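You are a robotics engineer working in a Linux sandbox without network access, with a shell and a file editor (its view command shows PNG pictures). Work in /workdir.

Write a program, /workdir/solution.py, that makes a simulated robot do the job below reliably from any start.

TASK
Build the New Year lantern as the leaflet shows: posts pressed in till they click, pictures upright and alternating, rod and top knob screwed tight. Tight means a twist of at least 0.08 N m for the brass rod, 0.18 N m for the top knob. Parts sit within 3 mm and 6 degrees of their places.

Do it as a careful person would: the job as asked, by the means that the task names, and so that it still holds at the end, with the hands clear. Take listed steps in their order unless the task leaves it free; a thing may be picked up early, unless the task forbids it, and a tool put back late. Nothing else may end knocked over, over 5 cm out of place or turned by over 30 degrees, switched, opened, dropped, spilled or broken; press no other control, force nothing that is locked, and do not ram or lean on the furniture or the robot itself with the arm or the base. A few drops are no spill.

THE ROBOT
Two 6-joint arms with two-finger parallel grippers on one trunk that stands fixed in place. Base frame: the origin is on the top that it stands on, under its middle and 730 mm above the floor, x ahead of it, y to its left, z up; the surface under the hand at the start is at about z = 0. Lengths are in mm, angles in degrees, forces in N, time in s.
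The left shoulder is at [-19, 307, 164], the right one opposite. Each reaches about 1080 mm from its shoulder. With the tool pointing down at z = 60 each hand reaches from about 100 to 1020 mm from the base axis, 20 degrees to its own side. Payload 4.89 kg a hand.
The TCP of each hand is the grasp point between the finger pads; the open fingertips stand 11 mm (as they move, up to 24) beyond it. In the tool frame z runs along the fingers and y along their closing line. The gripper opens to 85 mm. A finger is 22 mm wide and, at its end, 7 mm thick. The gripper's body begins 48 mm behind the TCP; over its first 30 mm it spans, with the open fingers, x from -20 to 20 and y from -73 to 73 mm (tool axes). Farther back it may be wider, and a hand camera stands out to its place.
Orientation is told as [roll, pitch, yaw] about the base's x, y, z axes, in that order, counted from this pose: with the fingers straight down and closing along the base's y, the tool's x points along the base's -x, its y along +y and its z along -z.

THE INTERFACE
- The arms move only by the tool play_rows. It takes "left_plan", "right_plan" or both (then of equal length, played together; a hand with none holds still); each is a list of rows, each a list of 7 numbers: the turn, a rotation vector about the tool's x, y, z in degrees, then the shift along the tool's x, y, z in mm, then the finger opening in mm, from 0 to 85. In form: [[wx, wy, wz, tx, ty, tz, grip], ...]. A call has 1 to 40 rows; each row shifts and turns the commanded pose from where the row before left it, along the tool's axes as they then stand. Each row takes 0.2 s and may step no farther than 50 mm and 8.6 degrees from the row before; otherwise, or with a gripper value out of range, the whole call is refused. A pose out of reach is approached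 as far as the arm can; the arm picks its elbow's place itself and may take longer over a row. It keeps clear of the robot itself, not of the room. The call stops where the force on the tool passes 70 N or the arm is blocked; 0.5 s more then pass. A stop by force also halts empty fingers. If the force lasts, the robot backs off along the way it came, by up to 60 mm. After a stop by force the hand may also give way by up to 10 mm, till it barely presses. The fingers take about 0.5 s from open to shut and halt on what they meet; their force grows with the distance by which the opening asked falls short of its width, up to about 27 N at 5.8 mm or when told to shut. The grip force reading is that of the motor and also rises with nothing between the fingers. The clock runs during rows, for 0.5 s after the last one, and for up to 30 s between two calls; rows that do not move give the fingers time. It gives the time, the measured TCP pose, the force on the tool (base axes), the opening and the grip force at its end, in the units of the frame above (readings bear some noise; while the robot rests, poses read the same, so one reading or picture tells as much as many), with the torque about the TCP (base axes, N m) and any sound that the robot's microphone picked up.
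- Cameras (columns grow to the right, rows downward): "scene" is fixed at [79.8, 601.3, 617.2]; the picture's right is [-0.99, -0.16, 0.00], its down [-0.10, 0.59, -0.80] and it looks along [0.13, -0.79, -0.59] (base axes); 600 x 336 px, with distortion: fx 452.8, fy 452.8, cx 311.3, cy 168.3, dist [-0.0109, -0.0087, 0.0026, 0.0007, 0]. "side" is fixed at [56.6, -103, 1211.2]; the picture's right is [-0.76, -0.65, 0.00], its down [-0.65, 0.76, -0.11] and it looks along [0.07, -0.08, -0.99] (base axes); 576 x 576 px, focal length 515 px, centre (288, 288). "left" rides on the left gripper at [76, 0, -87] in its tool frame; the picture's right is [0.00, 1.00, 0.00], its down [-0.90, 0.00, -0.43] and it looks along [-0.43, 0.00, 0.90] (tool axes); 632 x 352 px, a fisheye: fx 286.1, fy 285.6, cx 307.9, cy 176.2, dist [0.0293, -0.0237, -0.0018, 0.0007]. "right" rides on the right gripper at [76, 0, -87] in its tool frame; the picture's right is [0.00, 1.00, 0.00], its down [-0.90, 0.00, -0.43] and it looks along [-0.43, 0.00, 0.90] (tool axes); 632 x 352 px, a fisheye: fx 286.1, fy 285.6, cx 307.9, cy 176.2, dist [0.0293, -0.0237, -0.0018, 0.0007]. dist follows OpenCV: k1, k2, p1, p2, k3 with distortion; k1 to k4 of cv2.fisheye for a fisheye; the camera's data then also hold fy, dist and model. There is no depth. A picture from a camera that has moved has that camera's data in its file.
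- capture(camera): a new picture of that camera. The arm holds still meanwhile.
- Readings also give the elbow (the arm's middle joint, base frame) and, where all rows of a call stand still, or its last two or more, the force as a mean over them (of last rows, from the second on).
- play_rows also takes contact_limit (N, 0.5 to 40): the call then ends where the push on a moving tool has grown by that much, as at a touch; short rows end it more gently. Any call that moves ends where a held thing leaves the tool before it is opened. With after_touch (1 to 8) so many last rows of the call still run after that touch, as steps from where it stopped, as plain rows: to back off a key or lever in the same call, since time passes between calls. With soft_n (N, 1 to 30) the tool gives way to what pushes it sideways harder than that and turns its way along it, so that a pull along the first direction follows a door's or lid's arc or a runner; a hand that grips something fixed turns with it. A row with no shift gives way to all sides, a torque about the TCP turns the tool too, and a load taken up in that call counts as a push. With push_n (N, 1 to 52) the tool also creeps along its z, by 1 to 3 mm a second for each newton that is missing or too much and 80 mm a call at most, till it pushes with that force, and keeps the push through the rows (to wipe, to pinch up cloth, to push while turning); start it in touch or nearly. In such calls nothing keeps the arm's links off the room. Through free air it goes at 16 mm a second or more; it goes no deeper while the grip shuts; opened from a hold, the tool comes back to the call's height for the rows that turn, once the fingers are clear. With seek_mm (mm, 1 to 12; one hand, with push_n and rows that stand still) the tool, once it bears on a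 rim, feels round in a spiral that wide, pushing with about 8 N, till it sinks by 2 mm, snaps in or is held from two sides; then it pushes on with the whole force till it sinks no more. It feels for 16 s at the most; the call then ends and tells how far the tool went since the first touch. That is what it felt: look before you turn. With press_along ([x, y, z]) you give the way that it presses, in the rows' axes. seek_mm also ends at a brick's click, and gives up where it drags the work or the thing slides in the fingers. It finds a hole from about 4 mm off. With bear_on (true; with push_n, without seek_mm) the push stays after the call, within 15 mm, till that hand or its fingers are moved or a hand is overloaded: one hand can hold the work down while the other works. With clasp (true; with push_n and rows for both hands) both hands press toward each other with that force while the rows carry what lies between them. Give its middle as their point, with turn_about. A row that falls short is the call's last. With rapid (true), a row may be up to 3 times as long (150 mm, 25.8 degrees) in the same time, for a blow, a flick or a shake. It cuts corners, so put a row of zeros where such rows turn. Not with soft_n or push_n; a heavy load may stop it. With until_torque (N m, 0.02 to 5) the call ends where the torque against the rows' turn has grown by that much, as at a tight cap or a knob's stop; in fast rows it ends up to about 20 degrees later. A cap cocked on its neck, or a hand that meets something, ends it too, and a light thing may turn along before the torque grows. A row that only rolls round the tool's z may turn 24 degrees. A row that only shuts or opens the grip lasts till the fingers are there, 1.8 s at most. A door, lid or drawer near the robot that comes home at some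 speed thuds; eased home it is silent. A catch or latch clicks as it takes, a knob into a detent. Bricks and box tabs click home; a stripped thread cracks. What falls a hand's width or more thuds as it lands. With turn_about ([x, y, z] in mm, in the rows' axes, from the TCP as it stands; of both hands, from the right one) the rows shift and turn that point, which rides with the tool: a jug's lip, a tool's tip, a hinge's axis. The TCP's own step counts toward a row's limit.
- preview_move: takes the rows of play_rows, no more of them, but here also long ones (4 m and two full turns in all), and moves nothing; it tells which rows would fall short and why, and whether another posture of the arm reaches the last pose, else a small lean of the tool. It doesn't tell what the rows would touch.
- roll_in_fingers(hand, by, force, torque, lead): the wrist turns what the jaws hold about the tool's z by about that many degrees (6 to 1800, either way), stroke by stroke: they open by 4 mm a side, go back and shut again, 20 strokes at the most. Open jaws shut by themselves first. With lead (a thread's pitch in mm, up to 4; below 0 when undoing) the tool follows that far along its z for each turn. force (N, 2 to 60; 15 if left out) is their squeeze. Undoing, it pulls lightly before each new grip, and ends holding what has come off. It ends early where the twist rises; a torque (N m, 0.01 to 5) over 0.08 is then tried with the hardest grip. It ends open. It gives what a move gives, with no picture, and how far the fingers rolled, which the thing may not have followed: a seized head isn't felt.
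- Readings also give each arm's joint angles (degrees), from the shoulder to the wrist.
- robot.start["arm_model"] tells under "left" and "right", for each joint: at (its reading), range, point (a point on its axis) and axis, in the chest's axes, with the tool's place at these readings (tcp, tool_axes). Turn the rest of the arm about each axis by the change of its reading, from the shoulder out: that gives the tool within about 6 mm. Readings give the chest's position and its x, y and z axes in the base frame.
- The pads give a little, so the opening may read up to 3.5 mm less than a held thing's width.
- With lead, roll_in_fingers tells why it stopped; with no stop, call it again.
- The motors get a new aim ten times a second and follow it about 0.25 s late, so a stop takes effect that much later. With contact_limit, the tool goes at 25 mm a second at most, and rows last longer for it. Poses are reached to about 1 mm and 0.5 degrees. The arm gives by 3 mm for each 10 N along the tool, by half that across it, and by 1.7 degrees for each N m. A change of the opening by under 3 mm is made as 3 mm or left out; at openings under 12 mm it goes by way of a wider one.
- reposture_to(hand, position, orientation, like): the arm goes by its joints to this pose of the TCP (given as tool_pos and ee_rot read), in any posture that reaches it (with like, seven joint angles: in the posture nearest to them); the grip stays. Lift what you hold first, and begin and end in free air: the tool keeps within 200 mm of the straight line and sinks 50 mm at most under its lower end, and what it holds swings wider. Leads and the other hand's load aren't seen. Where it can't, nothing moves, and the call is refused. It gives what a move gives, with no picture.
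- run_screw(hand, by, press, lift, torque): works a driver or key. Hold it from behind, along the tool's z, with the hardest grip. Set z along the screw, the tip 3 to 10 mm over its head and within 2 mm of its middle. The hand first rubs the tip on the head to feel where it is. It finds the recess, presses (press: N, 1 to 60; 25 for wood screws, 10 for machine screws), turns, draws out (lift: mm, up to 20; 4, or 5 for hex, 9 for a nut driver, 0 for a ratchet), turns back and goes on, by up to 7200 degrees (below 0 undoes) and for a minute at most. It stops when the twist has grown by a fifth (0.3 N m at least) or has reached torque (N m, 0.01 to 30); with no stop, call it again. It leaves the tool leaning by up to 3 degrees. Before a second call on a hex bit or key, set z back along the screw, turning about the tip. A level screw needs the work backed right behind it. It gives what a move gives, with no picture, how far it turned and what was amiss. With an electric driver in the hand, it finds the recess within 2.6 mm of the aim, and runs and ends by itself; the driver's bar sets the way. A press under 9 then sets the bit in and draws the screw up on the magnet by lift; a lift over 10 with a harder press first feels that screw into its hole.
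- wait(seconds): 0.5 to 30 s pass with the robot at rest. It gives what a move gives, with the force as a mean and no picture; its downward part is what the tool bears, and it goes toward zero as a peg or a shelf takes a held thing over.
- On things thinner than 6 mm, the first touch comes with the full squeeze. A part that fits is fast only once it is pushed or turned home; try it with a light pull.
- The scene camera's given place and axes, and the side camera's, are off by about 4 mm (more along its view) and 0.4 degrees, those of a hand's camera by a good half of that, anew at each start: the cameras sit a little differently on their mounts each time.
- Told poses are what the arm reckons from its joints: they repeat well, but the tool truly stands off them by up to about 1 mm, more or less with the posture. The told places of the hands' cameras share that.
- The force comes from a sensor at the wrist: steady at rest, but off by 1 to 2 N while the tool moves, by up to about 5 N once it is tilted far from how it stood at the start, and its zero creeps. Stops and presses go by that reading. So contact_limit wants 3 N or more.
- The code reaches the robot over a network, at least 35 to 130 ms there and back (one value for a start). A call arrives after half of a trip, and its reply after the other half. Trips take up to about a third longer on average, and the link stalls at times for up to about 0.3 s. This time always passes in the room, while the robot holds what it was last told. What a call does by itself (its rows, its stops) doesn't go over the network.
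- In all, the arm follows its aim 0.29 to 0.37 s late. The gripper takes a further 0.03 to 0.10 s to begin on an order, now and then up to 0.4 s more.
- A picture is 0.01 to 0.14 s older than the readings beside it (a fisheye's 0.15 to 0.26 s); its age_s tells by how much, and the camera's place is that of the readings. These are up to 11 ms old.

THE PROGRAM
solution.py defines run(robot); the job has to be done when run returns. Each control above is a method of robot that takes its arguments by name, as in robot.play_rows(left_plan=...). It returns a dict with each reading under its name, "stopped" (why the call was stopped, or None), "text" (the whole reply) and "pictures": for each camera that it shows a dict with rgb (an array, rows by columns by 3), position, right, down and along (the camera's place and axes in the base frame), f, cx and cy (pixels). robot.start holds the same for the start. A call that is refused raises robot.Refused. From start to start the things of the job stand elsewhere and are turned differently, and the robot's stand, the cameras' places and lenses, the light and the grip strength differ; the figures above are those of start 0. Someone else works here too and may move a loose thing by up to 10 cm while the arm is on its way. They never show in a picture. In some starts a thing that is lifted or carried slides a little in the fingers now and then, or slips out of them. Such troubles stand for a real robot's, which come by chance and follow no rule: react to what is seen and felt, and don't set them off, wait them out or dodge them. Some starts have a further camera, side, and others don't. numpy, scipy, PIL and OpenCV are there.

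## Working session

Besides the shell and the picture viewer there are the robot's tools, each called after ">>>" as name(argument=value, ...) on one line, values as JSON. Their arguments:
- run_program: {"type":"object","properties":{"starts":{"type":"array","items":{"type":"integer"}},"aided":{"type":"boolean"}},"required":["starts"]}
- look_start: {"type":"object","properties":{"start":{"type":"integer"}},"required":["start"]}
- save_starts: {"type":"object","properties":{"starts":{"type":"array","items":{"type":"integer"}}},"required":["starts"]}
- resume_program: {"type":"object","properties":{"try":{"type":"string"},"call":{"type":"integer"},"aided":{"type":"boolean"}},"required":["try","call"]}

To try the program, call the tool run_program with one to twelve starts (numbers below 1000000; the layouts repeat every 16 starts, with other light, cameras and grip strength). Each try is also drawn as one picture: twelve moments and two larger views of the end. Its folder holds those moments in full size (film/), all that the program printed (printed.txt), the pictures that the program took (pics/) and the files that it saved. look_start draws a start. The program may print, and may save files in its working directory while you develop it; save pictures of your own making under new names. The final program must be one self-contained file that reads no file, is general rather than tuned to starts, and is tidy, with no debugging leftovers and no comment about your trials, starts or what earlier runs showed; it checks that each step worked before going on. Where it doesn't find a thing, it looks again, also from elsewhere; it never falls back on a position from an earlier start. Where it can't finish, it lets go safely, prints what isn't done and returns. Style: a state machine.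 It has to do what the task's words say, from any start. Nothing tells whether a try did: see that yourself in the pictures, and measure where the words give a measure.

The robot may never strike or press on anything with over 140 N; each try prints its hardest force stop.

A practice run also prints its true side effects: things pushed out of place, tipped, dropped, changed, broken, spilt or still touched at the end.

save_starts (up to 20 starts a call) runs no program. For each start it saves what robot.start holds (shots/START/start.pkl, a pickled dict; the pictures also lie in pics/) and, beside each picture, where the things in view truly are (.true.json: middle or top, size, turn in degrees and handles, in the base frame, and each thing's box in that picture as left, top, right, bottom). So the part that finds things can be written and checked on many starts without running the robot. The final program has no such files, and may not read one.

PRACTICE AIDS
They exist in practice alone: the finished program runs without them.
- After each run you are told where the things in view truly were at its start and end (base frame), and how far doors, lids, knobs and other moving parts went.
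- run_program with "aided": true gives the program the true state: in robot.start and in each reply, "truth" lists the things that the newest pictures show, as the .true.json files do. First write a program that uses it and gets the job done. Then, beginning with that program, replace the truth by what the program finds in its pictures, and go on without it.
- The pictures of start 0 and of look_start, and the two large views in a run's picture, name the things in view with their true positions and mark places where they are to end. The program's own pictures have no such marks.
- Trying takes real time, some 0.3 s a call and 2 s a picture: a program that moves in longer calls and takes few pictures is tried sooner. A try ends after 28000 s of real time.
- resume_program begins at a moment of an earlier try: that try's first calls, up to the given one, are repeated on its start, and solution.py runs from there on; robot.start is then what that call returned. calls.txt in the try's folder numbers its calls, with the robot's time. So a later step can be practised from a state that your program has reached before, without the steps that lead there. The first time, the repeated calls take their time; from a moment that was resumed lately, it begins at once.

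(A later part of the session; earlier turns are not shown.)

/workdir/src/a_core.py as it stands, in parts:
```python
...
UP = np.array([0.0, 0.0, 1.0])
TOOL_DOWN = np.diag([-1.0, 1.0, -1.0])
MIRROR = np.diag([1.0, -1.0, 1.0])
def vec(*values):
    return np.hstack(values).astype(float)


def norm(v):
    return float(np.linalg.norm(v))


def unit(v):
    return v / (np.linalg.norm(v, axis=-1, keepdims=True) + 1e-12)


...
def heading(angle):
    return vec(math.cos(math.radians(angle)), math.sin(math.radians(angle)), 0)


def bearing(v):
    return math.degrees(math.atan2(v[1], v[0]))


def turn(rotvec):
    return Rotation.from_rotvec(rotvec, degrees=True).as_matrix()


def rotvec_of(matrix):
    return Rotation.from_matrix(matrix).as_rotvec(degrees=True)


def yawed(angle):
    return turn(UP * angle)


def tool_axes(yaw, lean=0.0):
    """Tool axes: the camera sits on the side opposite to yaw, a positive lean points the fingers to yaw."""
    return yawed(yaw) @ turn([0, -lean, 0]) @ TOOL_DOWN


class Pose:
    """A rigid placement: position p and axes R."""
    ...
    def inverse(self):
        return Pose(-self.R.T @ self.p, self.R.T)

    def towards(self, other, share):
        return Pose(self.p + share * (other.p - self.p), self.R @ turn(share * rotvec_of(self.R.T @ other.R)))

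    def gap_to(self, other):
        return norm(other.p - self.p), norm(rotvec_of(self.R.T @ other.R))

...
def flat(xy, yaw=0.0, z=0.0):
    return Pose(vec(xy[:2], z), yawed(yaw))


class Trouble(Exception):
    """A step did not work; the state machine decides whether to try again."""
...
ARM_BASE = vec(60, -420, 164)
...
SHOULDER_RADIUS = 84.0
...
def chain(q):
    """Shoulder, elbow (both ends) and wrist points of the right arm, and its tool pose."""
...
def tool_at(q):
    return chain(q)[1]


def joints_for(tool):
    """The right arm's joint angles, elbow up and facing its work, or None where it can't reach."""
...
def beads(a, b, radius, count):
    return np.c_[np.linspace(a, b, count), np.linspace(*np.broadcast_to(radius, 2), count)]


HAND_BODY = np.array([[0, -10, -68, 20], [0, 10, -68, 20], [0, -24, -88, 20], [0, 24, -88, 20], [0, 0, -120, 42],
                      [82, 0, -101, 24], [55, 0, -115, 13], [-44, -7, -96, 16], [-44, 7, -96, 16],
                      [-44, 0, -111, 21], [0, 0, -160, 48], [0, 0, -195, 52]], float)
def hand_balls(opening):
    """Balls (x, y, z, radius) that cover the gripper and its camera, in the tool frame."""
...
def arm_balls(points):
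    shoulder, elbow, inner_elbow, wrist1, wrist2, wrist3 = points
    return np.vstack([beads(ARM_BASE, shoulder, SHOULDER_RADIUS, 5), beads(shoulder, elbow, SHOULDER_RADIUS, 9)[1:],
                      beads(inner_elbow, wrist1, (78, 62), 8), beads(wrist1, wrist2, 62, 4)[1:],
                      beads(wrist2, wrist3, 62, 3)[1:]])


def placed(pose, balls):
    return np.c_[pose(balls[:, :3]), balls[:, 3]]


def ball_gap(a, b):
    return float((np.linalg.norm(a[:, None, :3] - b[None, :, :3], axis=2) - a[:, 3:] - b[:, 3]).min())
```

```bash
cd /workdir && cat > src/b_world.py <<'E'


# ---------------------------------------------------------------- what is in the way

def solid(xy, top, radius=0.0, half=(0.0, 0.0), yaw=0.0, bottom=-50.0):
    """An upright solid whose footprint is a box with rounded corners."""
    return np.array([[xy[0], xy[1], *heading(yaw)[:2], half[0], half[1], radius, bottom, top]], float)


def solid_gaps(balls, solids):
    """Distance from each ball to each solid."""
    dx, dy = balls[:, :1] - solids[:, 0], balls[:, 1:2] - solids[:, 1]
    u = np.abs(dx * solids[:, 2] + dy * solids[:, 3]) - solids[:, 4]
    v = np.abs(dy * solids[:, 2] - dx * solids[:, 3]) - solids[:, 5]
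    side = np.hypot(np.maximum(u, 0), np.maximum(v, 0)) + np.minimum(np.maximum(u, v), 0) - solids[:, 6]
    height = np.maximum(solids[:, 7] - balls[:, 2:3], balls[:, 2:3] - solids[:, 8])
    outside = np.hypot(np.maximum(side, 0), np.maximum(height, 0))
    return outside + np.minimum(np.maximum(side, height), 0) - balls[:, 3:]


MAST = np.vstack([beads((0, 0, 30), (0, 0, 60), 62, 2), beads((-80, 0, 90), (50, 0, 90), 45, 4),
                  beads((0, 0, 100), (-190, 0, 1100), 45, 22)])
PEDESTAL = beads(ARM_BASE - 150 * UP, ARM_BASE, SHOULDER_RADIUS, 4)
NO_BALLS = np.zeros((0, 4))


class World:
    """Named solids on the table, the robot's fixed parts, and the room that the arm has among them."""

    def __init__(self):
        self.solids = {}
        self.fixed = MAST

    def stacked(self, ignore=()):
        rows = [s for name, s in self.solids.items() if name not in ignore]
        return np.vstack(rows + [solid((0, 5000), 0)])

    def room(self, q, hand, load, solids):
        """The least gap, with the arm at q, between anything that moves and anything that it could hit."""
        points, tool = chain(q)
        arm, hand, load = arm_balls(points), placed(tool, hand), placed(tool, load)
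        moving = np.vstack([arm, hand, load])
        front = np.vstack([arm[-6:], hand[:len(HAND_BODY)], hand[len(HAND_BODY)::4], load])
        body = hand[:len(HAND_BODY)]
        return min(float(solid_gaps(moving, solids).min()),
                   ball_gap(np.vstack([arm[:-6], front]), self.fixed),
                   ball_gap(front[1:], np.vstack([PEDESTAL, arm[:11]])) + 10,
                   ball_gap(np.vstack([body[:-2], load]), arm[14:21]) + 25,
                   float((arm[:, 2] - arm[:, 3]).min()), float((body[:, 2] - body[:, 3]).min()) + 6)


# ---------------------------------------------------------------- moving the right arm

ROW_MM, ROW_DEG = 45.0, 8.0
TRAVEL_ROOM = 14.0


def eased(count):
    """Shares from 0 to 1 whose first and last steps are shorter than those in between."""
    steps = np.minimum(1.0, np.minimum(np.arange(count) + 1, count - np.arange(count)) / 3)
    return np.cumsum(steps) / steps.sum()


def joint_steps(a, b, mm, degrees):
    """How many even steps keep the tool's steps from joints a to b within these sizes."""
    poses = [tool_at(a + (b - a) * s) for s in np.linspace(0, 1, 9)]
    gaps = np.array([p.gap_to(n) for p, n in zip(poses, poses[1:])]).max(0) * 8
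    return max(1, math.ceil(max(gaps[0] / mm, gaps[1] / degrees)))


class Arm:
    """Drives the right arm along paths that are checked against the world."""

    def __init__(self, robot, world):
        self.robot, self.world = robot, world
        self.reply = robot.start
        self.aim = self.tool
        self.opening = 85.0
        self.load = NO_BALLS

    @property
    def tool(self):
        axes = Rotation.from_euler("xyz", self.reply["right_ee_rot"], degrees=True).as_matrix()
        return Pose(self.reply["right_tool_pos"], axes @ TOOL_DOWN)

    @property
    def joints(self):
        return vec(self.reply["right_joint angles"])

    @property
    def gap(self):
        return float(self.reply["right_finger_gap"])

    @property
    def force(self):
        return vec(self.reply["right_contact_force"])

    @property
    def torque(self):
        return vec(self.reply["right_torque"])

    def room_check(self, opening=None, load=None, ignore=()):
        """A function that gives the room at some joint angles, for this opening and load."""
        hand = hand_balls(max(self.opening, self.gap) if opening is None else opening)
        load, solids = self.load if load is None else load, self.world.stacked(ignore)
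        return lambda q: -math.inf if q is None else self.world.room(q, hand, load, solids)

    def rows_through(self, poses):
        rows, last = [], self.aim
        for pose in poses:
            step = last.inverse() @ pose
            rows.append([*map(float, rotvec_of(step.R)), *map(float, step.p), float(self.opening)])
            last = pose
        return rows

    def play(self, poses, **options):
        """Plays rows through these poses; tells whether the tool got to the last one."""
        for first in range(0, len(poses), 40):
            part = poses[first:first + 40]
            self.reply = self.robot.play_rows(right_plan=self.rows_through(part), **options)
            off, twisted = self.tool.gap_to(part[-1])
            arrived = not self.reply["stopped"] and off < 2.5 and twisted < 1.5
            self.aim = part[-1].towards(self.tool, 0.3) if arrived and not options else self.tool
            if not arrived:
                return False
        return True

    def line(self, goal, mm=ROW_MM, degrees=ROW_DEG, **options):
        off, twisted = self.aim.gap_to(goal)
        count = max(1, math.ceil(max(off / mm, twisted / degrees)))
        return self.play([self.aim.towards(goal, s) for s in eased(count + 2 * (count > 1))], **options)

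    def shift(self, by, mm=ROW_MM, **options):
        return self.line(self.aim + by, mm, **options)

    def settle(self, goal, within=0.35):
        """Goes to a near pose, and again till the reading agrees with it sideways."""
        self.line(goal, 20)
        for attempt in range(5):
            if norm((self.tool.p - goal.p)[:2]) < within * (1 + attempt / 4):
                return
            self.play([goal + 1.5 * UP, goal])

    def set_fingers(self, opening):
        self.opening = float(np.clip(opening, 0, 85))
        self.play([self.aim] * 2)

    def route(self, goal, room):
        """Joint waypoints to the goal that leave room, or None."""
        start = self.joints
        need = min(TRAVEL_ROOM, room(start) - 1, room(goal) - 1)
        raised = lambda q, by: joints_for(tool_at(q) + by * UP)
        tall = lambda q, roll: vec(q[0], -5, 0, 80, 75, 90, roll)
        options = [[]] + [[raised(start, by), raised(goal, by)] for by in (50, 110, 190, 280)]
        for by in (110, 40, 0):
            options.append([raised(start, by) if by else start, tall(start, start[6]), tall(goal, goal[6]),
                            raised(goal, by) if by else goal])
        for via in options:
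            if any(q is None for q in via):
                continue
            legs = list(zip([start] + via, via + [goal]))
            if all(room(a + (b - a) * s) >= need for a, b in legs
                   for s in np.linspace(0, 1, joint_steps(a, b, 18, 4) + 1)[1:]):
                return via + [goal]
        return None

    def follow(self, waypoints):
        poses = []
        for a, b in zip([self.joints] + waypoints, waypoints):
            count = joint_steps(a, b, ROW_MM - 4, ROW_DEG - 0.6)
            poses += [tool_at(a + (b - a) * s) for s in eased(count + 2 * (count > 1))]
        return self.play(poses)

    def reachable(self, *poses):
        """Asks the robot whether straight moves from here through these poses would fall short."""
        return "fall short" not in self.robot.preview_move(right_plan=self.rows_through(poses))["text"]

    def travel(self, goal, ignore=()):
        q = joints_for(goal)
        waypoints = None if q is None else self.route(q, self.room_check(ignore=ignore))
        if waypoints is None:
            raise Trouble("no clear way for the arm")
        if not self.follow(waypoints):
            raise Trouble("the arm did not get through")
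E
cat > src/c_view.py <<'E'


# ---------------------------------------------------------------- pictures

class View:
    """A picture with its camera's place, which maps between points and pixels."""

    def __init__(self, picture, tool=None):
        self.rgb = np.asarray(picture["rgb"])
        self.focal = vec(picture["f"], picture.get("fy", picture["f"]))
        self.centre = vec(picture["cx"], picture["cy"])
        self.bend = vec(picture["dist"])
        axes = Rotation.from_matrix(np.stack([picture[k] for k in ("right", "down", "along")], 1)).as_matrix()
        self.camera = Pose(picture["position"], axes)
        self.tool = tool

    def distortion(self, angle):
        return 1 + np.polyval(vec(self.bend[::-1], 0), angle ** 2)

    def pixels(self, points, camera=None):
        camera = camera or self.camera
        local = (np.asarray(points, float) - camera.p) @ camera.R
        out = np.hypot(local[..., 0], local[..., 1]) + 1e-9
        angle = np.minimum(np.arctan2(out, local[..., 2]), 1.4)
        return local[..., :2] * (angle * self.distortion(angle) / out)[..., None] * self.focal + self.centre

    def rays(self, pixels):
        offset = (np.asarray(pixels, float) - self.centre) / self.focal
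        bent = np.hypot(offset[..., 0], offset[..., 1]) + 1e-9
        angle = bent
        for _ in range(8):
            angle = bent / self.distortion(np.minimum(angle, 1.4))
        local = np.concatenate([offset * (np.sin(angle) / bent)[..., None], np.cos(angle)[..., None]], -1)
        return local @ self.camera.R.T

    def on_level(self, pixels, z):
        rays = self.rays(pixels)
        return self.camera.p + rays * ((z - self.camera.p[2]) / rays[..., 2])[..., None]
E
cat > mk2.sh <<'E'
#!/bin/bash
cat src/a_core.py src/b_world.py src/c_view.py ex/common.py $1 > solution.py
E
chmod +x mk2.sh
cat > ex/common.py <<'E'
import pickle
CAM=Pose((76,0,-87),np.array([[0,1,0],[-.903,0,-.43],[-.43,0,.903]]).T)
def extra(r): return [l for l in r['text'].split('\n') if not l.startswith(('left_','right_','chest','t:','right joints','left joints'))]
def park_left(robot):
    q=vec(robot.start['left_joint angles']); q[1:6]=[-10,0,40,30,90]
    t=tool_at(q); R=MIRROR@t.R@MIRROR
    r=robot.reposture_to(hand='left',position=list(MIRROR@t.p),orientation=list(Rotation.from_matrix(R@TOOL_DOWN).as_euler('xyz',degrees=True)),like=list(q))
    print('left',r['left_joint angles'],extra(r))
def truth_world(robot):
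    w=World(); T=robot.start['truth']
    for i,t in enumerate(T):
        c=t['centre']; n=t['name']; top=t['foot_top_z'][1]
        if 'pane' in n: w.solids[f'pane{i}']=np.vstack([solid(c,top,0,(26,2),t['yaw']),solid(c,26,0,(32,20),t['yaw'])])
        elif 'post' in n:
            w.solids[f'post{i}']=solid(c,top,7); w.solids[f'postb{i}']=solid(vec(c)-42*heading(t['yaw']),top,7)
        elif 'roof' in n: w.solids[n]=np.vstack([solid(c,20,107),solid(c,40,60),solid(c,56,18)])
        elif 'base' in n: w.solids[n]=np.vstack([solid(c,25,94),solid(c,37,4)])
        else: w.solids[n]=solid(c,top,t['size'][0]/2)
    w.solids['leaflet']=np.vstack([solid((550+k*25+200,-450),k*33+33,0,(200,900)) for k in range(8)])
    return w,{t['name']:t for t in T}
PICS={}
def shot(arm,name):
    p=arm.robot.capture(camera='right')['pictures']['right']; p=dict(p); p['tool']=(arm.tool.p,arm.tool.R); PICS[name]=p
    pickle.dump(PICS,open('pics.pkl','wb')); return p
def look(arm,name,tgt,dist,yaws,lean):
    room=arm.room_check()
    for yaw in yaws:
        R=tool_axes(yaw,lean); cam=Pose((0,0,0),R)@CAM
        g=Pose(vec(tgt)-cam.R[:,2]*dist-cam.p,R)
        if room(joints_for(g))>8:
            try: arm.travel(g)
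            except Trouble as e: print(name,yaw,e,extra(arm.reply)); continue
            shot(arm,name); print(name,yaw,arm.joints); return True
    print(name,'no pose')
E
cat > ex/e6.py <<'E'
def run(robot):
    park_left(robot)
    w,T=truth_world(robot); arm=Arm(robot,w)
    B=vec(T['lantern base']['centre'][:2],25)
    for k,y in enumerate((0,60,120,-60,-120,-170)): look(arm,f'base{k}',B,165,[y],0)
    look(arm,'base6',B,200,[0],-25); look(arm,'base7',B,140,[90],-25)
    look(arm,'base_s',B,190,[90,100,110,120,135,180,-90],50)
    ring=[90,-90,120,-120,60,-60,150,-150,180,30,-30,0]
    for n,z,d in (('light ring',10,130),('shade tube',40,150),('jade ring',5,130),('lantern roof',30,200),('lantern crown',10,170)):
        c=vec(T[n]['centre'][:2],z)
        look(arm,n+'_s',c,d+40,ring,50) or look(arm,n+'_s',c,d+60,ring,35)
        look(arm,n+'_t',c,d,ring,-25) or look(arm,n+'_t',c,d+30,ring,-25); look(arm,n+'_o',c,d+10,ring[1:],0)
    c=vec(28,-862,15); look(arm,'knob_s',c,170,ring,50); look(arm,'knob_o',c,130,ring,0); look(arm,'knob_t',c,110,ring,-25)
    look(arm,'rod_s',(243,-752,130),170,ring,60); look(arm,'posts_s',(243,-700,70),230,[70,60,110,120,45],50); look(arm,'posts_t',(243,-680,127),170,ring,-25)
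    look(arm,'posts_s2',(264,-670,90),180,[180,170,-170,160,-160],55)
    look(arm,'rack_s',(271,-91,60),190,[-90,-100,-80],50);look(arm,'rack_s2',(271,-160,50),220,[180,170,-170,160],45); look(arm,'rack_t',(275,-180,132),150,ring,-25)
E
./mk2.sh ex/e6.py
```

```text
(no output)
```

>>> run_program(starts=[2], aided=true)

```text
start 2: the program ran to its end; ended at 228 s after 78 calls; force stops 0; side effects: none; picture: runs/008_start2/film.png
truly, at the start (base frame, mm): lantern base middle [359.0, -442.0, 19.0], turned -12.0 degrees; light ring middle [366.0, -871.0, 10.0], turned 89.0 degrees; shade tube middle [145.0, -237.0, 35.0], turned 46.0 degrees; lantern crown middle [475.0, -148.0, 5.0], turned -7.0 degrees; blossom pane middle [271.0, -91.0, 69.0], turned 3.0 degrees; blossom pane middle [273.0, -127.0, 69.0], turned 3.0 degrees; blossom pane middle [274.0, -162.0, 69.0], turned 3.0 degrees; bamboo pane middle [276.0, -198.0, 69.0], turned 3.0 degrees; bamboo pane middle [277.0, -234.0, 69.0], turned 3.0 degrees; bamboo pane middle [279.0, -270.0, 69.0], turned 3.0 degrees; lantern roof middle [415.0, -657.0, 28.0], turned -180.0 degrees; jade ring middle [159.0, -602.0, 5.0], turned -76.0 degrees; brass rod middle [243.0, -752.0, 92.0], turned 180.0 degrees; lantern post middle [222.0, -630.0, 69.0], turned 180.0 degrees; lantern post middle [222.0, -670.0, 69.0], turned 180.0 degrees; lantern post middle [221.0, -710.0, 69.0], turned 180.0 degrees
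truly, at the end (base frame, mm): lantern base middle [359.0, -442.0, 19.0], turned -12.0 degrees; light ring middle [366.0, -871.0, 10.0], turned 89.0 degrees; shade tube middle [145.0, -237.0, 35.0], turned 46.0 degrees; lantern crown middle [475.0, -148.0, 5.0], turned -7.0 degrees; blossom pane middle [271.0, -91.0, 69.0], turned 3.0 degrees; blossom pane middle [273.0, -127.0, 69.0], turned 3.0 degrees; blossom pane middle [274.0, -162.0, 69.0], turned 3.0 degrees; bamboo pane middle [276.0, -198.0, 69.0], turned 3.0 degrees; bamboo pane middle [277.0, -234.0, 69.0], turned 3.0 degrees; bamboo pane middle [279.0, -270.0, 69.0], turned 3.0 degrees; lantern roof middle [415.0, -657.0, 28.0], turned -180.0 degrees; jade ring middle [159.0, -602.0, 5.0], turned -76.0 degrees; brass rod middle [243.0, -752.0, 92.0], turned 180.0 degrees; lantern post middle [222.0, -630.0, 69.0], turned 180.0 degrees; lantern post middle [222.0, -670.0, 69.0], turned 180.0 degrees; lantern post middle [221.0, -710.0, 69.0], turned 180.0 degrees
left [38.2, -10.1, 0.0, 40.2, 30.2, 90.0, 38.2] []
base0 0 [-30.1 -19.    0.  146.3 127.4  90.  -30.1]
base1 60 [-29.6 -19.6   0.  146.5 126.9  90.  -89.8]
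base2 120 [ -30.4  -20.8    0.   147.2  126.3   90.  -150.2]
base3 -60 [-31.4 -19.4   0.  146.5 127.   89.9  28.7]
base4 -120 [-31.7 -20.4   0.  146.9 126.6  90.1  88.4]
base5 -170 [-31.5 -21.2   0.  147.2 125.9  90.  138.3]
base6 0 [-20.9  -1.    0.  124.4  99.8  98.7 -18.9]
base7 90 [ -4.5  -5.7   0.  149.5 145.9 114.8 -95.2]
base_s 90 [ -62.2    5.9    0.   130.4   89.9   68.8 -161.3]
light ring_s 60 [ -85.2   39.2    0.    83.9   78.4   64.1 -156.2]
light ring_t -90 [-74.   33.7   0.   92.  101.7  83.4  14.9]
light ring_o -90 [-70.7  21.4   0.  111.7 133.2  89.9  19.2]
shade tube_s -90 [ 61.4   9.1   0.  123.6  86.4 111.5 160.6]
shade tube_t 90 [ 50.7 -13.9   0.  142.3 108.5 105.4 -36.5]
shade tube_o 120 the arm did not get through []
shade tube_o -120 [ 22.1 -53.8   0.  154.9 101.1  90.1 142. ]
jade ring_s 30 [-134.5   -3.     0.   144.7   92.8   78.  -169.7]
jade ring_t -120 [-110.5  -10.5    0.   149.9  114.4   86.     8.7]
jade ring_o no pose
lantern roof_s 90 [ -68.4   32.7    0.    88.1   72.6   73.9 -165.8]
lantern roof_t 90 [ -37.8   -4.1    0.   139.1  151.3  109.2 -130.6]
lantern roof_o -90 [-50.8  -4.4   0.  127.3 122.9  89.9  39.1]
lantern crown_s 90 [ -18.9   10.9    0.   135.   124.7   43.7 -118.2]
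lantern crown_t 90 [ 30.9  22.3   0.  106.3 115.  111.2 -56.4]
lantern crown_o -90 [ 17.8  10.8   0.  119.6 130.5  90.1 107.9]
knob_s 90 [-104.    38.5    0.    83.2   72.6  100.8  171. ]
knob_o 90 [-112.8    6.5    0.   133.2  139.8   89.9  157.2]
knob_t 90 [-121.5   12.9    0.   153.6  188.1   77.2  150.7]
rod_s -120 the arm did not get through ["right hand out of reach, approached as far as the arm can: row 29 (row 29: the arm would meet the robot's body; short by 7.0 mm and 2.0 degrees)"]
rod_s 60 the arm did not get through []
rod_s 150 [-60.7  27.7   0.   88.1  59.8 116.5 163.3]
posts_s 70 [ -95.4   19.7    0.   101.4   72.    78.7 -170.2]
posts_t 90 [ -71.8  -42.9    0.   149.2  130.    97.5 -163.6]
posts_s2 180 [-42.9  16.7   0.  108.9  79.3 124.  152. ]
rack_s -90 [ 57.6  28.1   0.   93.   75.8 114.2 158.1]
rack_s2 180 [  14.4   16.9    0.   106.1   78.9   79.9 -169.7]
rack_t 90 [ 41.9  -5.4   0.  120.7  98.  108.3 -45.2]
```

```bash
cd /workdir && cat > tmp/dev.py <<'E'
import pickle,sys
for f in ('a_core','b_world','c_view'): exec(open(f'/workdir/src/{f}.py').read())
def load(path):
    P=pickle.load(open(path,'rb')); return {k:View(p,Pose(*p['tool'])) for k,p in P.items()}
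def plane_img(v,c,ex,ey,xr,yr,res,grid=10,gam=0.7,label=''):
    gx=np.arange(xr[0],xr[1],res); gy=np.arange(yr[1],yr[0],-res)
    Q=vec(c)+gx[None,:,None]*ex+gy[:,None,None]*ey; uv=v.pixels(Q).astype(np.float32)
    im=cv2.remap(v.rgb,uv[...,0],uv[...,1],cv2.INTER_CUBIC)[...,::-1]; im=(255*(im/255.)**gam).astype(np.uint8).copy()
    if grid:
      for x in range(int(math.ceil(xr[0]/grid))*grid,xr[1],grid):
        for y in range(int(math.ceil(yr[0]/grid))*grid,yr[1],grid):
            cv2.circle(im,(int(round((x-xr[0])/res)),int(round((yr[1]-y)/res))),1 if x==0 or y==0 else 0,(255,255,0),-1)
    cv2.putText(im,label,(3,14),0,0.5,(255,255,255)); return im
def profile(v,xy,xr,zr,res,**k):
    d=unit(vec(xy[:2],0)-vec(v.camera.p[:2],0)); return plane_img(v,vec(xy[:2],0),np.cross(d,UP),UP,xr,zr,res,**k)
def top(v,xy,z,h,res,**k): return plane_img(v,vec(xy[:2],z),vec(0,-1,0),vec(1,0,0),(-h,h),(-h,h),res,**k)
def tile(ims,W=1500):
    rows=[[]]
    for i in ims:
        if sum(j.shape[1] for j in rows[-1])+i.shape[1]>W: rows.append([])
        rows[-1].append(i)
    out=[]
    for r in rows:
        H=max(i.shape[0] for i in r); r=np.hstack([np.pad(i,((0,H-i.shape[0]),(0,0),(0,0))) for i in r]); out.append(r)
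    W=max(r.shape[1] for r in out)
    return np.vstack([np.pad(r,((0,0),(0,W-r.shape[1]),(0,0))) for r in out])
def show(ims,W=1500,name='a'): cv2.imwrite(f'/workdir/tmp/{name}.png',tile(ims,W))
E
python3 - <<'E'
exec(open('/workdir/tmp/dev.py').read())
V=load('/workdir/runs/008_start2/pics.pkl')
ims=[profile(V['light ring_s'],(366,-871),(-40,40),(-30,50),.25),top(V['light ring_t'],(366,-871),20,40,.25),
profile(V['shade tube_s'],(145,-237),(-40,40),(-20,90),.33),top(V['shade tube_t'],(145,-237),70,40,.25),
profile(V['jade ring_s'],(159,-602),(-30,30),(-20,40),.25),top(V['jade ring_t'],(159,-602),10,30,.25),
profile(V['knob_s'],(28,-862),(-30,30),(-20,50),.25),top(V['knob_t'],(28,-862),15,30,.25),profile(V['lantern roof_s'],(415,-657),(-110,110),(-40,80),.45),
profile(V['rod_s'],(243,-752),(-30,30),(100,200),.25),profile(V['posts_s2'],(264,-670),(-100,70),(-20,190),.4),profile(V['rack_s'],(271,-91),(-50,50),(-30,150),.35)]
show(ims)
E
```

```text
(no output)
```

View /workdir/tmp/a.png

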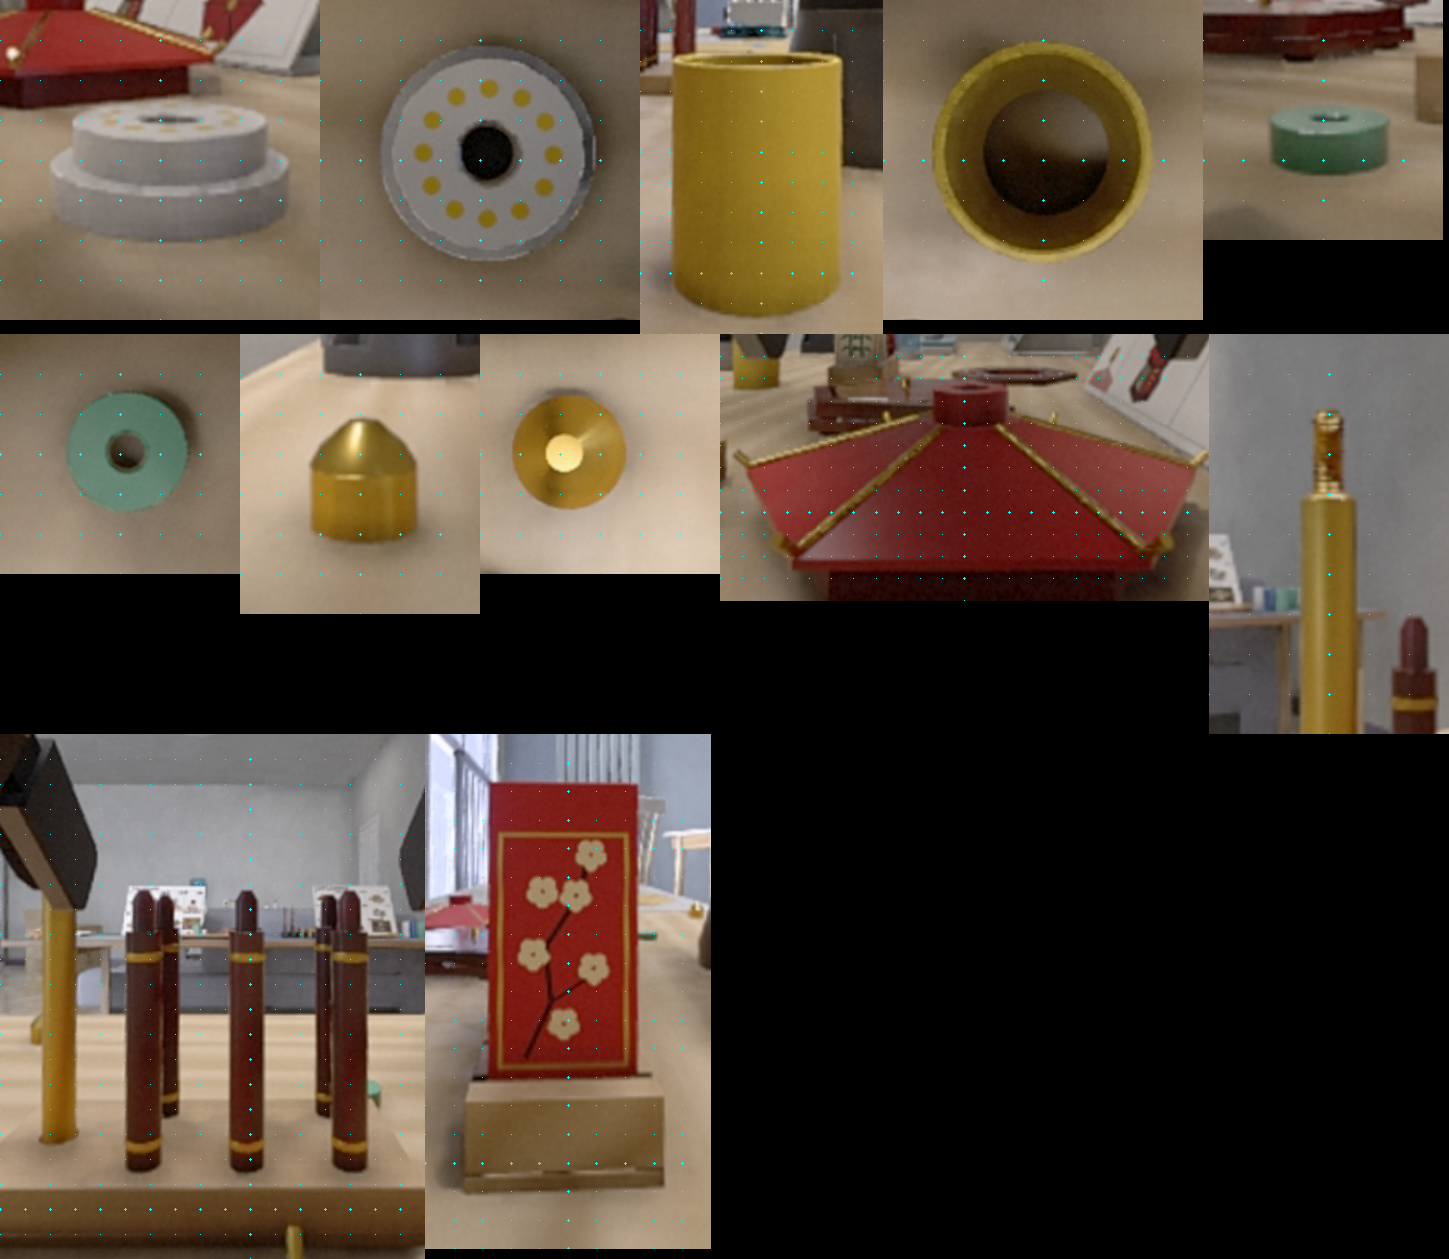

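```bash
cd /workdir && python3 - <<'E'
exec(open('/workdir/tmp/dev.py').read())
V=load('/workdir/runs/008_start2/pics.pkl')
def topy(v,xy,z,yaw,xr,yr,res,**k): return plane_img(v,vec(xy[:2],z),heading(yaw),heading(yaw+90),xr,yr,res,**k)
ims=[topy(V['base7'],(359,-442),25,-12,(-100,100),(-90,90),.3,gam=.5),topy(V['lantern crown_t'],(475,-148),10,-7,(-100,100),(-90,90),.3,gam=.6),
profile(V['base_s'],(359,-442),(-110,110),(-50,60),.33,gam=.5),topy(V['posts_t'],(243,-680),20,90,(-110,110),(-60,60),.4),topy(V['rack_t'],(275,-180),26,93,(-140,140),(-50,50),.4),topy(V['lantern roof_t'],(415,-657),56,0,(-40,40),(-40,40),.3)]
show(ims)
E
```

```text
(no output)
```

View /workdir/tmp/a.png

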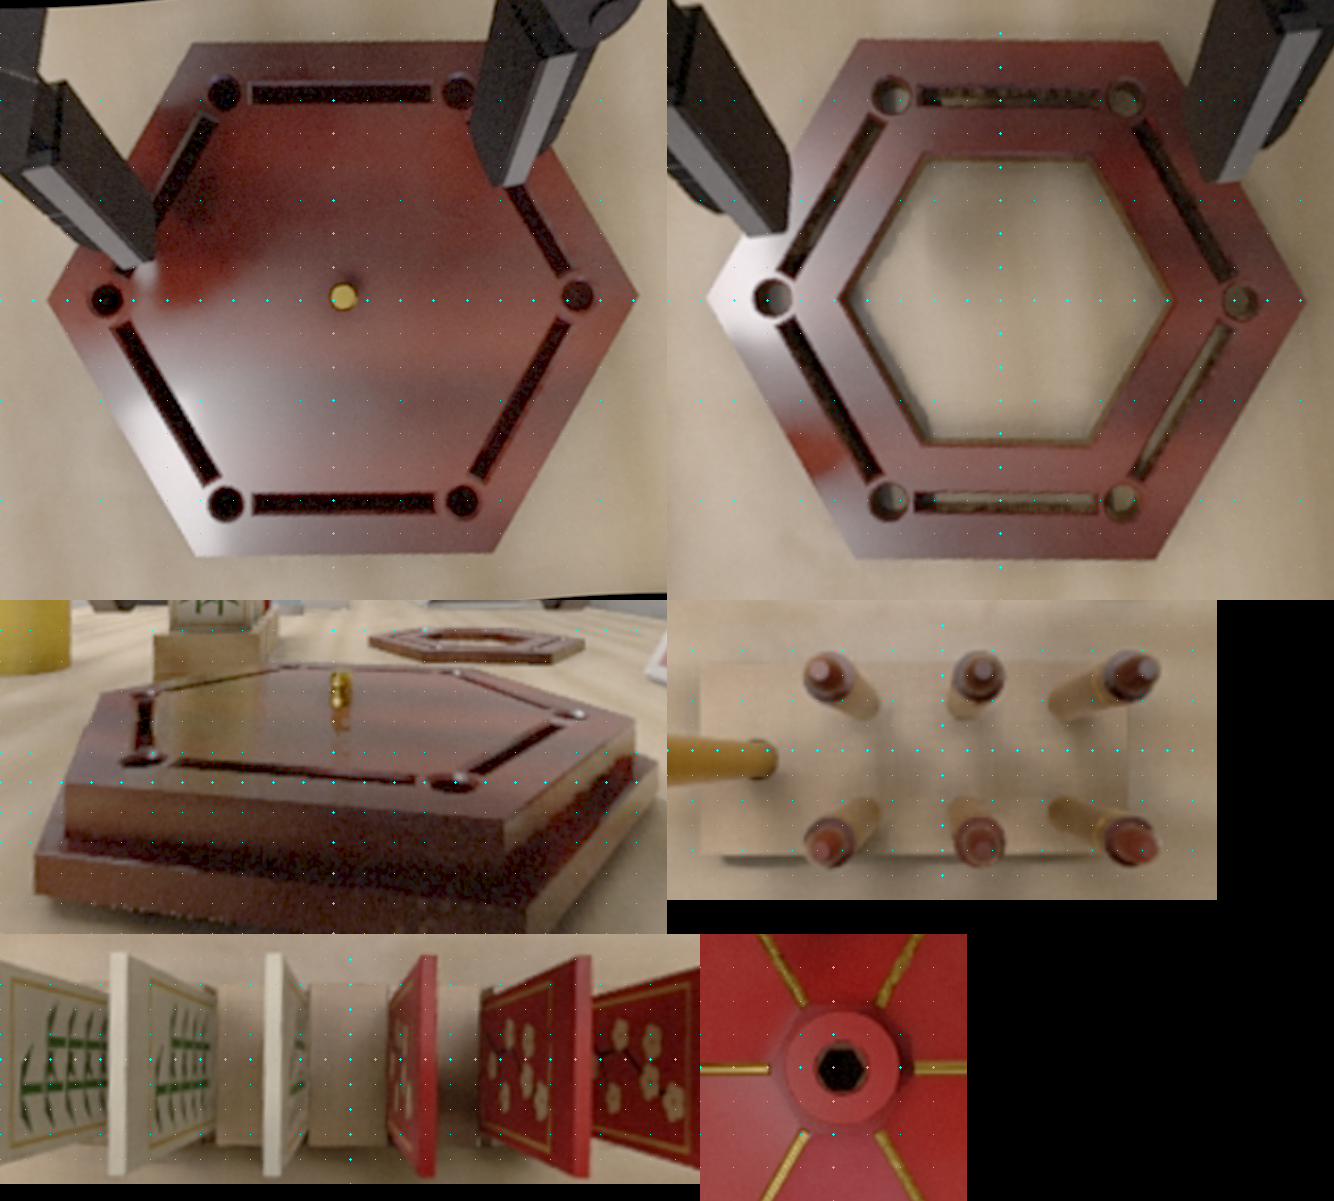

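```bash
cd /workdir && cat > src/c_view.py <<'E'


# ---------------------------------------------------------------- pictures and outlines

CAMERA_MOUNT = Pose((76, 0, -87), Rotation.from_matrix([[0, -0.903, -0.43], [1, 0, 0], [0, -0.43, 0.903]]).as_matrix())


class View:
    """A hand camera's picture, which maps between points and pixels."""

    def __init__(self, picture, tool, opening=85.0, mount=None):
        self.rgb = np.asarray(picture["rgb"])
        self.focal = vec(picture["f"], picture.get("fy", picture["f"]))
        self.centre = vec(picture["cx"], picture["cy"])
        self.bend = vec(picture["dist"])
        axes = Rotation.from_matrix(np.stack([picture[k] for k in ("right", "down", "along")], 1)).as_matrix()
        self.tool = tool
        self.camera = tool @ mount if mount else Pose(picture["position"], axes)
        self.tones = cv2.GaussianBlur(np.sqrt(self.rgb.astype(np.float32) / 255), (0, 0), 0.6)
        rows, columns = np.indices(self.rgb.shape[:2])
        self.open = (np.hypot(columns - self.centre[0], rows - self.centre[1]) < 1.07 * self.focal[0]).astype(np.uint8)
        self.open[:3] = self.open[-3:] = self.open[:, :3] = self.open[:, -3:] = 0
        self.hide(placed(tool, np.vstack([HAND_BODY[:2], hand_balls(opening)[len(HAND_BODY):]])), 3)

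    def hide(self, balls, margin=0.0):
        """Marks the pixels that these balls cover as telling nothing."""
        local = (balls[:, :3] - self.camera.p) @ self.camera.R
        away = np.linalg.norm(local, axis=1)
        for pixel, size, ahead in zip(self.pixels(balls[:, :3]), (balls[:, 3] + margin) / away, local[:, 2] / away):
            if size < 1 and ahead > 0.17:
                cv2.circle(self.open, tuple(int(round(c)) for c in pixel),
                           int(1.08 * self.focal[0] * math.asin(size)) + 1, 0, -1)

    def distortion(self, angle):
        return 1 + np.polyval(vec(self.bend[::-1], 0), angle ** 2)

    def pixels(self, points, camera=None):
        camera = camera or self.camera
        local = (np.asarray(points, float) - camera.p) @ camera.R
        out = np.hypot(local[..., 0], local[..., 1]) + 1e-9
        angle = np.minimum(np.arctan2(out, local[..., 2]), 1.4)
        return local[..., :2] * (angle * self.distortion(angle) / out)[..., None] * self.focal + self.centre

    def rays(self, pixels):
        offset = (np.asarray(pixels, float) - self.centre) / self.focal
        bent = np.hypot(offset[..., 0], offset[..., 1]) + 1e-9
        angle = bent
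        for _ in range(8):
            angle = bent / self.distortion(np.minimum(angle, 1.4))
        local = np.concatenate([offset * (np.sin(angle) / bent)[..., None], np.cos(angle)[..., None]], -1)
        return local @ self.camera.R.T

    def on_level(self, pixels, z):
        rays = self.rays(pixels)
        return self.camera.p + rays * ((z - self.camera.p[2]) / rays[..., 2])[..., None]

    def shows(self, pixels):
        return sample(self.open, pixels, cv2.INTER_NEAREST) > 0


def sample(image, pixels, method=cv2.INTER_LINEAR):
    """The image's values at any array of pixels; zero outside it."""
    spots = np.asarray(pixels, np.float32).reshape(-1, 2)
    padded = np.resize(spots, (len(spots) // 1024 + 1, 1024, 2))
    values = cv2.remap(image, padded, None, method).reshape(-1, *image.shape[2:])
    return values[:len(spots)].reshape(*np.shape(pixels)[:-1], *image.shape[2:])


# An outline has a row for each sample of an edge: its point, its tangent, the direction across it, and
# 1 where the picture gets lighter in that direction, -1 where darker, 0 where it may do either.

def segment(a, b, across, lighter=0, spacing=3.0):
    a, b = vec(a), vec(b)
    count = max(2, round(norm(b - a) / spacing))
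    points = a + (b - a) * (np.arange(count)[:, None] + 0.5) / count
    return np.c_[points, np.tile(vec(unit(b - a), across, lighter), (count, 1))]


def circle(radius, z, lighter=0, centre=(0, 0), count=24):
    out = np.array([heading(360 * k / count) for k in range(count)])
    return np.c_[vec(centre[:2], z) + radius * out, np.cross(UP, out), out, np.full(count, lighter)]


def rectangle(half_x, half_y, z, lighter=0, spacing=3.0):
    return np.vstack([segment((-half_x, s * half_y, z), (half_x, s * half_y, z), (0, s, 0), lighter, spacing)
                      for s in (-1, 1)] +
                     [segment((s * half_x, -half_y * 0.7, z), (s * half_x, half_y * 0.7, z), (s, 0, 0), lighter, spacing)
                      for s in (-1, 1)])


def moved(pose, outline):
    return np.c_[pose(outline[:, :3]), outline[:, 3:6] @ pose.R.T, outline[:, 6:9] @ pose.R.T, outline[:, 9]]


def sixfold(outline):
    return np.vstack([moved(flat((0, 0), 60 * k), outline) for k in range(6)])


def hexagon(radius, z, lighter=0, spacing=5.0):
    return sixfold(segment(radius * heading(0) + z * UP, radius * heading(60) + z * UP, heading(30), lighter, spacing))


def flanks(eye, radius, low, high, centre=(0, 0), lighter=0, spacing=4.0):
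    """The two lines along which an upright cylinder's side turns away from the eye."""
    towards = vec(eye[:2], 0) - vec(centre[:2], 0)
    spread = math.degrees(math.acos(min(1.0, radius / (norm(towards) + 1e-9))))
    outs = [heading(bearing(towards) + s * spread) for s in (-1, 1)]
    return np.vstack([segment(vec(centre[:2], low) + radius * out, vec(centre[:2], high) + radius * out, out,
                              lighter, spacing) for out in outs])


def facing(outline, eye, sign=1):
    """The samples whose outward direction points to the eye's side, or with sign -1 away from it."""
    return outline[sign * np.sum((eye - outline[:, :3]) * outline[:, 6:9], 1) > 0]


def in_picture(view, outline):
    """Pixels and unit normals of an outline that is given in the base frame."""
    pixels = view.pixels(outline[:, :3])
    along = unit(view.pixels(outline[:, :3] + 0.2 * outline[:, 3:6]) - pixels)
    normals = np.c_[-along[:, 1], along[:, 0]]
    outward = np.sum(normals * (view.pixels(outline[:, :3] + 0.2 * outline[:, 6:9]) - pixels), 1)
    return pixels, normals * np.where(outward < 0, -1, 1)[:, None]


EDGE_FLOOR, EDGE_FULL = 0.02, 0.09


def edge_profiles(view, outline, reach):
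    """For each sample, how strong an edge lies at each half pixel along its normal."""
    pixels, normals = in_picture(view, outline)
    offsets = np.arange(-2 * reach - 2, 2 * reach + 3) / 2
    spots = pixels[:, None] + offsets[:, None] * normals[:, None]
    sideways = np.c_[normals[:, 1], -normals[:, 0]][:, None]
    tones = sum(sample(view.tones, spots + s * sideways) for s in (-1.2, 0, 1.2)) / 3
    change = tones[:, 4:] - tones[:, :-4]
    strength = np.linalg.norm(change, axis=2)
    strength[(change @ vec(0.5, 0.3, 0.2)) * outline[:, 9:] < 0] = 0
    seen = view.shows(spots)
    strength[~(seen[:, 4:] & seen[:, :-4])] = 0
    return pixels, normals, offsets[2:-2], strength


def find_edges(view, outline, reach):
    """The nearest clear edge to each sample: its pixel, the normal there, a weight and the offset."""
    pixels, normals, offsets, strength = edge_profiles(view, outline, reach)
    before, middle, after = strength[:, :-2], strength[:, 1:-1], strength[:, 2:]
    peaks = (middle >= before) & (middle > after) & (middle > EDGE_FLOOR) & (before > 0) & (after > 0)
    merit = peaks * np.sqrt(middle) * np.exp(-0.7 * (offsets[1:-1] / reach) ** 2)
    rows, best = np.arange(len(pixels)), merit.argmax(1)
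    a, b, c = before[rows, best], middle[rows, best], after[rows, best]
    offset = offsets[1:-1][best] + 0.25 * (a - c) / np.minimum(a - 2 * b + c, -1e-6)
    weight = (merit[rows, best] > 0) * np.minimum(1, b / EDGE_FULL)
    offset = np.where(weight > 0, offset, 0)
    return pixels + offset[:, None] * normals, normals, weight, offset


def nudged(pose, change):
    """The pose shifted and turned along its own axes."""
    return pose @ Pose(change[:3], turn(change[3:]))


ON_TABLE = vec(30, 30, 0, 0, 0, 30)


def fit_outline(views, shape, pose, slack=ON_TABLE, reaches=(5, 3, 2, 2), mount_slack=None):
    """Fits a shape's pose to the edges in the views.

    shape(eye) gives the outline seen from eye, in the thing's own frame; slack says how far each of the pose's
    six values may stray. With mount_slack the camera's mount is fitted too. Gives the pose, the share of
    the visible outline that lies on edges, and the mount.
    """
    mount = views[0].tool.inverse() @ views[0].camera
    scale = vec(slack, np.zeros(6) if mount_slack is None else mount_slack)
    free = np.flatnonzero(scale)

    def unpack(values):
        change = np.zeros(12)
        change[free] = values * scale[free]
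        return nudged(pose, change[:6]), nudged(mount, change[6:])

    def match(values, reach):
        thing, camera = unpack(values)
        found = []
        for view in views:
            view.camera = view.camera if mount_slack is None else view.tool @ camera
            outline = shape(thing.inverse()(view.camera.p))
            outline = outline[view.shows(view.pixels(thing(outline[:, :3])))]
            if len(outline):
                found.append((view, outline[:, :3], *find_edges(view, moved(thing, outline), reach)))
        return found

    def errors(values, found):
        thing, camera = unpack(values)
        return vec(*[weight * np.sum(normals * (view.pixels(
            thing(points), None if mount_slack is None else view.tool @ camera) - pixels), 1)
            for view, points, pixels, normals, weight, _ in found], 0.5 * values)

    values = np.zeros(len(free))
    for reach in reaches:
        found = match(values, reach)
        if not found:
            return pose, 0.0, mount
        values = optimize.least_squares(errors, values, args=(found,), loss="cauchy", f_scale=reach / 4,
                                        max_nfev=12, diff_step=None).x
    hits = [(weight > 0.3) & (np.abs(offset) < 1.0) for *_, weight, offset in match(values, 2)]
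    thing, camera = unpack(values)
    return thing, float(vec(*hits).mean()) if sum(map(len, hits)) > 8 else 0.0, camera


def search_outline(view, shape, pose, reach, turns=(0,), step=1.0):
    """The level shift (up to reach) and turn of the pose that lay most of its outline on edges, and that share."""
    grid = np.arange(-reach, reach + step / 2, step)
    shifts = np.array([(x, y) for x in grid for y in grid if math.hypot(x, y) <= reach + 0.1])
    best = (-1.0, pose)
    for angle in turns:
        thing = Pose(pose.p, yawed(angle) @ pose.R)
        outline = moved(thing, shape(thing.inverse()(view.camera.p)))
        outline = outline[::max(1, len(outline) // 150)]
        pixels, normals = in_picture(view, outline)
        spots = view.pixels(outline[None, :, :3] + np.c_[shifts, np.zeros(len(shifts))][:, None])
        change = sample(view.tones, spots + 1.5 * normals) - sample(view.tones, spots - 1.5 * normals)
        strength = np.minimum(np.linalg.norm(change, axis=2) / (1.5 * EDGE_FULL), 1)
        strength[(change @ vec(0.5, 0.3, 0.2)) * outline[:, 9] < 0] = 0
        seen = view.shows(spots)
        score = (strength * seen).sum(1) / np.maximum(seen.sum(1), 0.6 * len(outline))
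        if score.max() > best[0]:
            best = (float(score.max()), thing + vec(shifts[score.argmax()], 0))
    return best[1], best[0]
E
cat >> tmp/dev.py <<'E'
def draw(v,shape,pose,scale=3,pad=25,gam=.6,label=''):
    o=moved(pose,shape(pose.inverse()(v.camera.p))); px=v.pixels(o[:,:3]); ok=v.shows(px)
    H,W=v.rgb.shape[:2]
    lo=np.clip(px.min(0)-pad,0,[W-20,H-20]).astype(int); hi=np.clip(px.max(0)+pad,lo+20,[W,H]).astype(int)
    im=cv2.resize(v.rgb[lo[1]:hi[1],lo[0]:hi[0],::-1],None,fx=scale,fy=scale,interpolation=cv2.INTER_CUBIC); im=(255*(im/255.)**gam).astype(np.uint8)
    for p,k in zip(px,ok): cv2.circle(im,tuple(np.round((p-lo+.5)*scale-.5).astype(int).tolist()),1 if scale>2 else 0,(0,255,0) if k else (255,0,255),-1)
    cv2.putText(im,label,(3,14),0,0.5,(255,255,255)); return im
E
cat > tmp/cal.py <<'E'
exec(open('/workdir/tmp/dev.py').read())
import time
V=load('/workdir/runs/008_start2/pics.pkl')
def mk(R=70,rh=5.2,hl=27,hw=3,Ro=88,z=26,ap=None,zs=37):
    ap=ap or R*.866
    o=np.vstack([sixfold(circle(rh,z,1,(R,0),12)),sixfold(moved(flat(ap*heading(30),120),rectangle(hl,hw,z,1,5))),hexagon(Ro,z),circle(4,zs,0,count=12)])
    return lambda eye:o
vs=[V[f'base{k}'] for k in range(8)]
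t=time.time(); pose,sc=search_outline(vs[0],mk(),flat((355,-440),0),12,range(-30,30,2)); print(pose.p,pose.yaw,sc,time.time()-t)
for v in vs:
    p,_=search_outline(v,mk(),pose,6,(-1,0,1)); p,q,_=fit_outline([v],mk(),p); print(p.p.round(1),round(p.yaw,2),q)
t=time.time()
pose,q,m=fit_outline(vs,mk(),pose,vec(30,30,3,0,0,30),(8,5,3,2,2),vec(3,3,3,.4,.4,.4))
print(pose.p,pose.yaw,q,m.p,rotvec_of(CAMERA_MOUNT.R.T@m.R),time.time()-t)
for v in vs:
    p,q,_=fit_outline([v],mk(),pose,vec(30,30,3,0,0,30)); print(p.p.round(2),round(p.yaw,2),q)
for name,o in (('holes',sixfold(circle(5.2,26,1,(70,0),12))),('slotlong',sixfold(moved(flat(60.6*heading(30),120),rectangle(27,3,26,1,5)[:22]))),('slotend',sixfold(moved(flat(60.6*heading(30),120),rectangle(27,3,26,1,5)[22:]))),('hex',hexagon(88,26))):
    off=[];rad=[]
    for v in vs:
        oo=moved(pose,o); oo=oo[v.shows(v.pixels(oo[:,:3]))]
        px,n,w,f=find_edges(v,oo,3); P=v.on_level(px,pose.p[2]+26); d=np.sum((P-oo[:,:3])*oo[:,6:9],1); off+=list(d[w>.5]); rad+=list((d*np.sum(oo[:,6:9]*unit((oo[:,:3]-pose.p)*[1,1,0]),1))[w>.5])
    print(name,np.median(off),np.std(off),np.mean(rad))
pickle.dump((m.p,m.R),open('/workdir/tmp/m8.pkl','wb'))
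show([draw(vs[1],mk(),pose,2.2),draw(V['base_s'],mk(),pose,2.2)])
E
python3 tmp/cal.py
```

```text
[ 362. -443.    0.] -12.0 0.930997007381842 0.27884411811828613
[ 361.6 -443.4    0. ] -11.59 0.5815384615384616
[ 361.8 -443.3    0. ] -11.41 0.7545454545454545
[ 361.5 -442.7    0. ] -11.41 0.7134328358208956
[ 361.4 -443.1    0. ] -11.84 0.5884146341463414
[ 361.  -443.3    0. ] -11.25 0.6626506024096386
[ 361.5 -443.     0. ] -11.51 0.6863905325443787
[ 362.3 -443.3    0. ] -11.7 0.7958579881656804
[ 361.5 -442.3    0. ] -11.58 0.7755775577557755
[ 3.59577198e+02 -4.41902304e+02 -3.92928729e-01] -11.234608963009617 0.8224513172966781 [ 75.18424804   0.14107529 -85.22082528] [ 0.16448406  0.00584067 -0.27367238] 0.24188017845153809
[ 359.63 -441.9    -0.5 ] -11.17 0.7784615384615384
[ 359.57 -441.95   -0.72] -11.05 0.7355623100303952
[ 3.5955e+02 -4.4186e+02 -3.7000e-01] -11.27 0.8233532934131736
[ 3.5970e+02 -4.4185e+02 -3.9000e-01] -11.48 0.7896341463414634
[ 3.5961e+02 -4.4173e+02 -3.7000e-01] -11.12 0.8723404255319149
[ 3.5952e+02 -4.4187e+02 -3.0000e-02] -11.29 0.8757396449704142
[ 3.5972e+02 -4.4193e+02 -1.7000e-01] -11.29 0.8567164179104477
[ 359.62 -441.99   -0.48] -11.26 0.834983498349835
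holes -0.4888126514050025 0.39863155153596563 -0.06310671698901889
slotlong -0.21558302472424623 0.445957254840503 -0.03179343912399236
slotend -0.1898240443482983 0.41275948999798107 -0.07500599081107906
hex -0.036278907929388225 0.33116904807303676 0.002909912624572835
```

```bash
cd /workdir && cat > ex/e7.py <<'E'
import re
def run(robot):
    park_left(robot)
    w,T=truth_world(robot); arm=Arm(robot,w); rng=np.random.default_rng(1)
    arm.follow([vec(-40,0,0,90,90,90,-40)])
    out=[]
    while len(out)<700:
        q=vec(rng.uniform(-110,80),rng.uniform(-55,35),0,rng.uniform(110,160),0,rng.uniform(20,160),rng.uniform(-165,165))
        q[4]=q[1]+q[3]-rng.uniform(-70,75)
        t=tool_at(q)
        if not 10<t.p[2]<330 or t.R[2,2]>-0.35 or t.p[0]<-60: continue
        if math.hypot(t.p[0]-60,t.p[1]+420)>380 and math.hypot(*t.p[:2])>300: continue
        qa=q.copy(); qa[1]=0; qa[3]=90; qa[4]=90; qa[5]=90
        q0=arm.joints
        path=[q0+(qa-q0)*s for s in np.linspace(0,1,7)[1:]]+[qa+(q-qa)*s for s in np.linspace(0,1,15)[1:]]
        try: r=robot.preview_move(right_plan=arm.rows_through([tool_at(x) for x in path]))
        except robot.Refused as e: continue
        out.append((path,r['text']))
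    pickle.dump(out,open('prev.pkl','wb'))
E
./mk2.sh ex/e7.py
```

```text
(no output)
```

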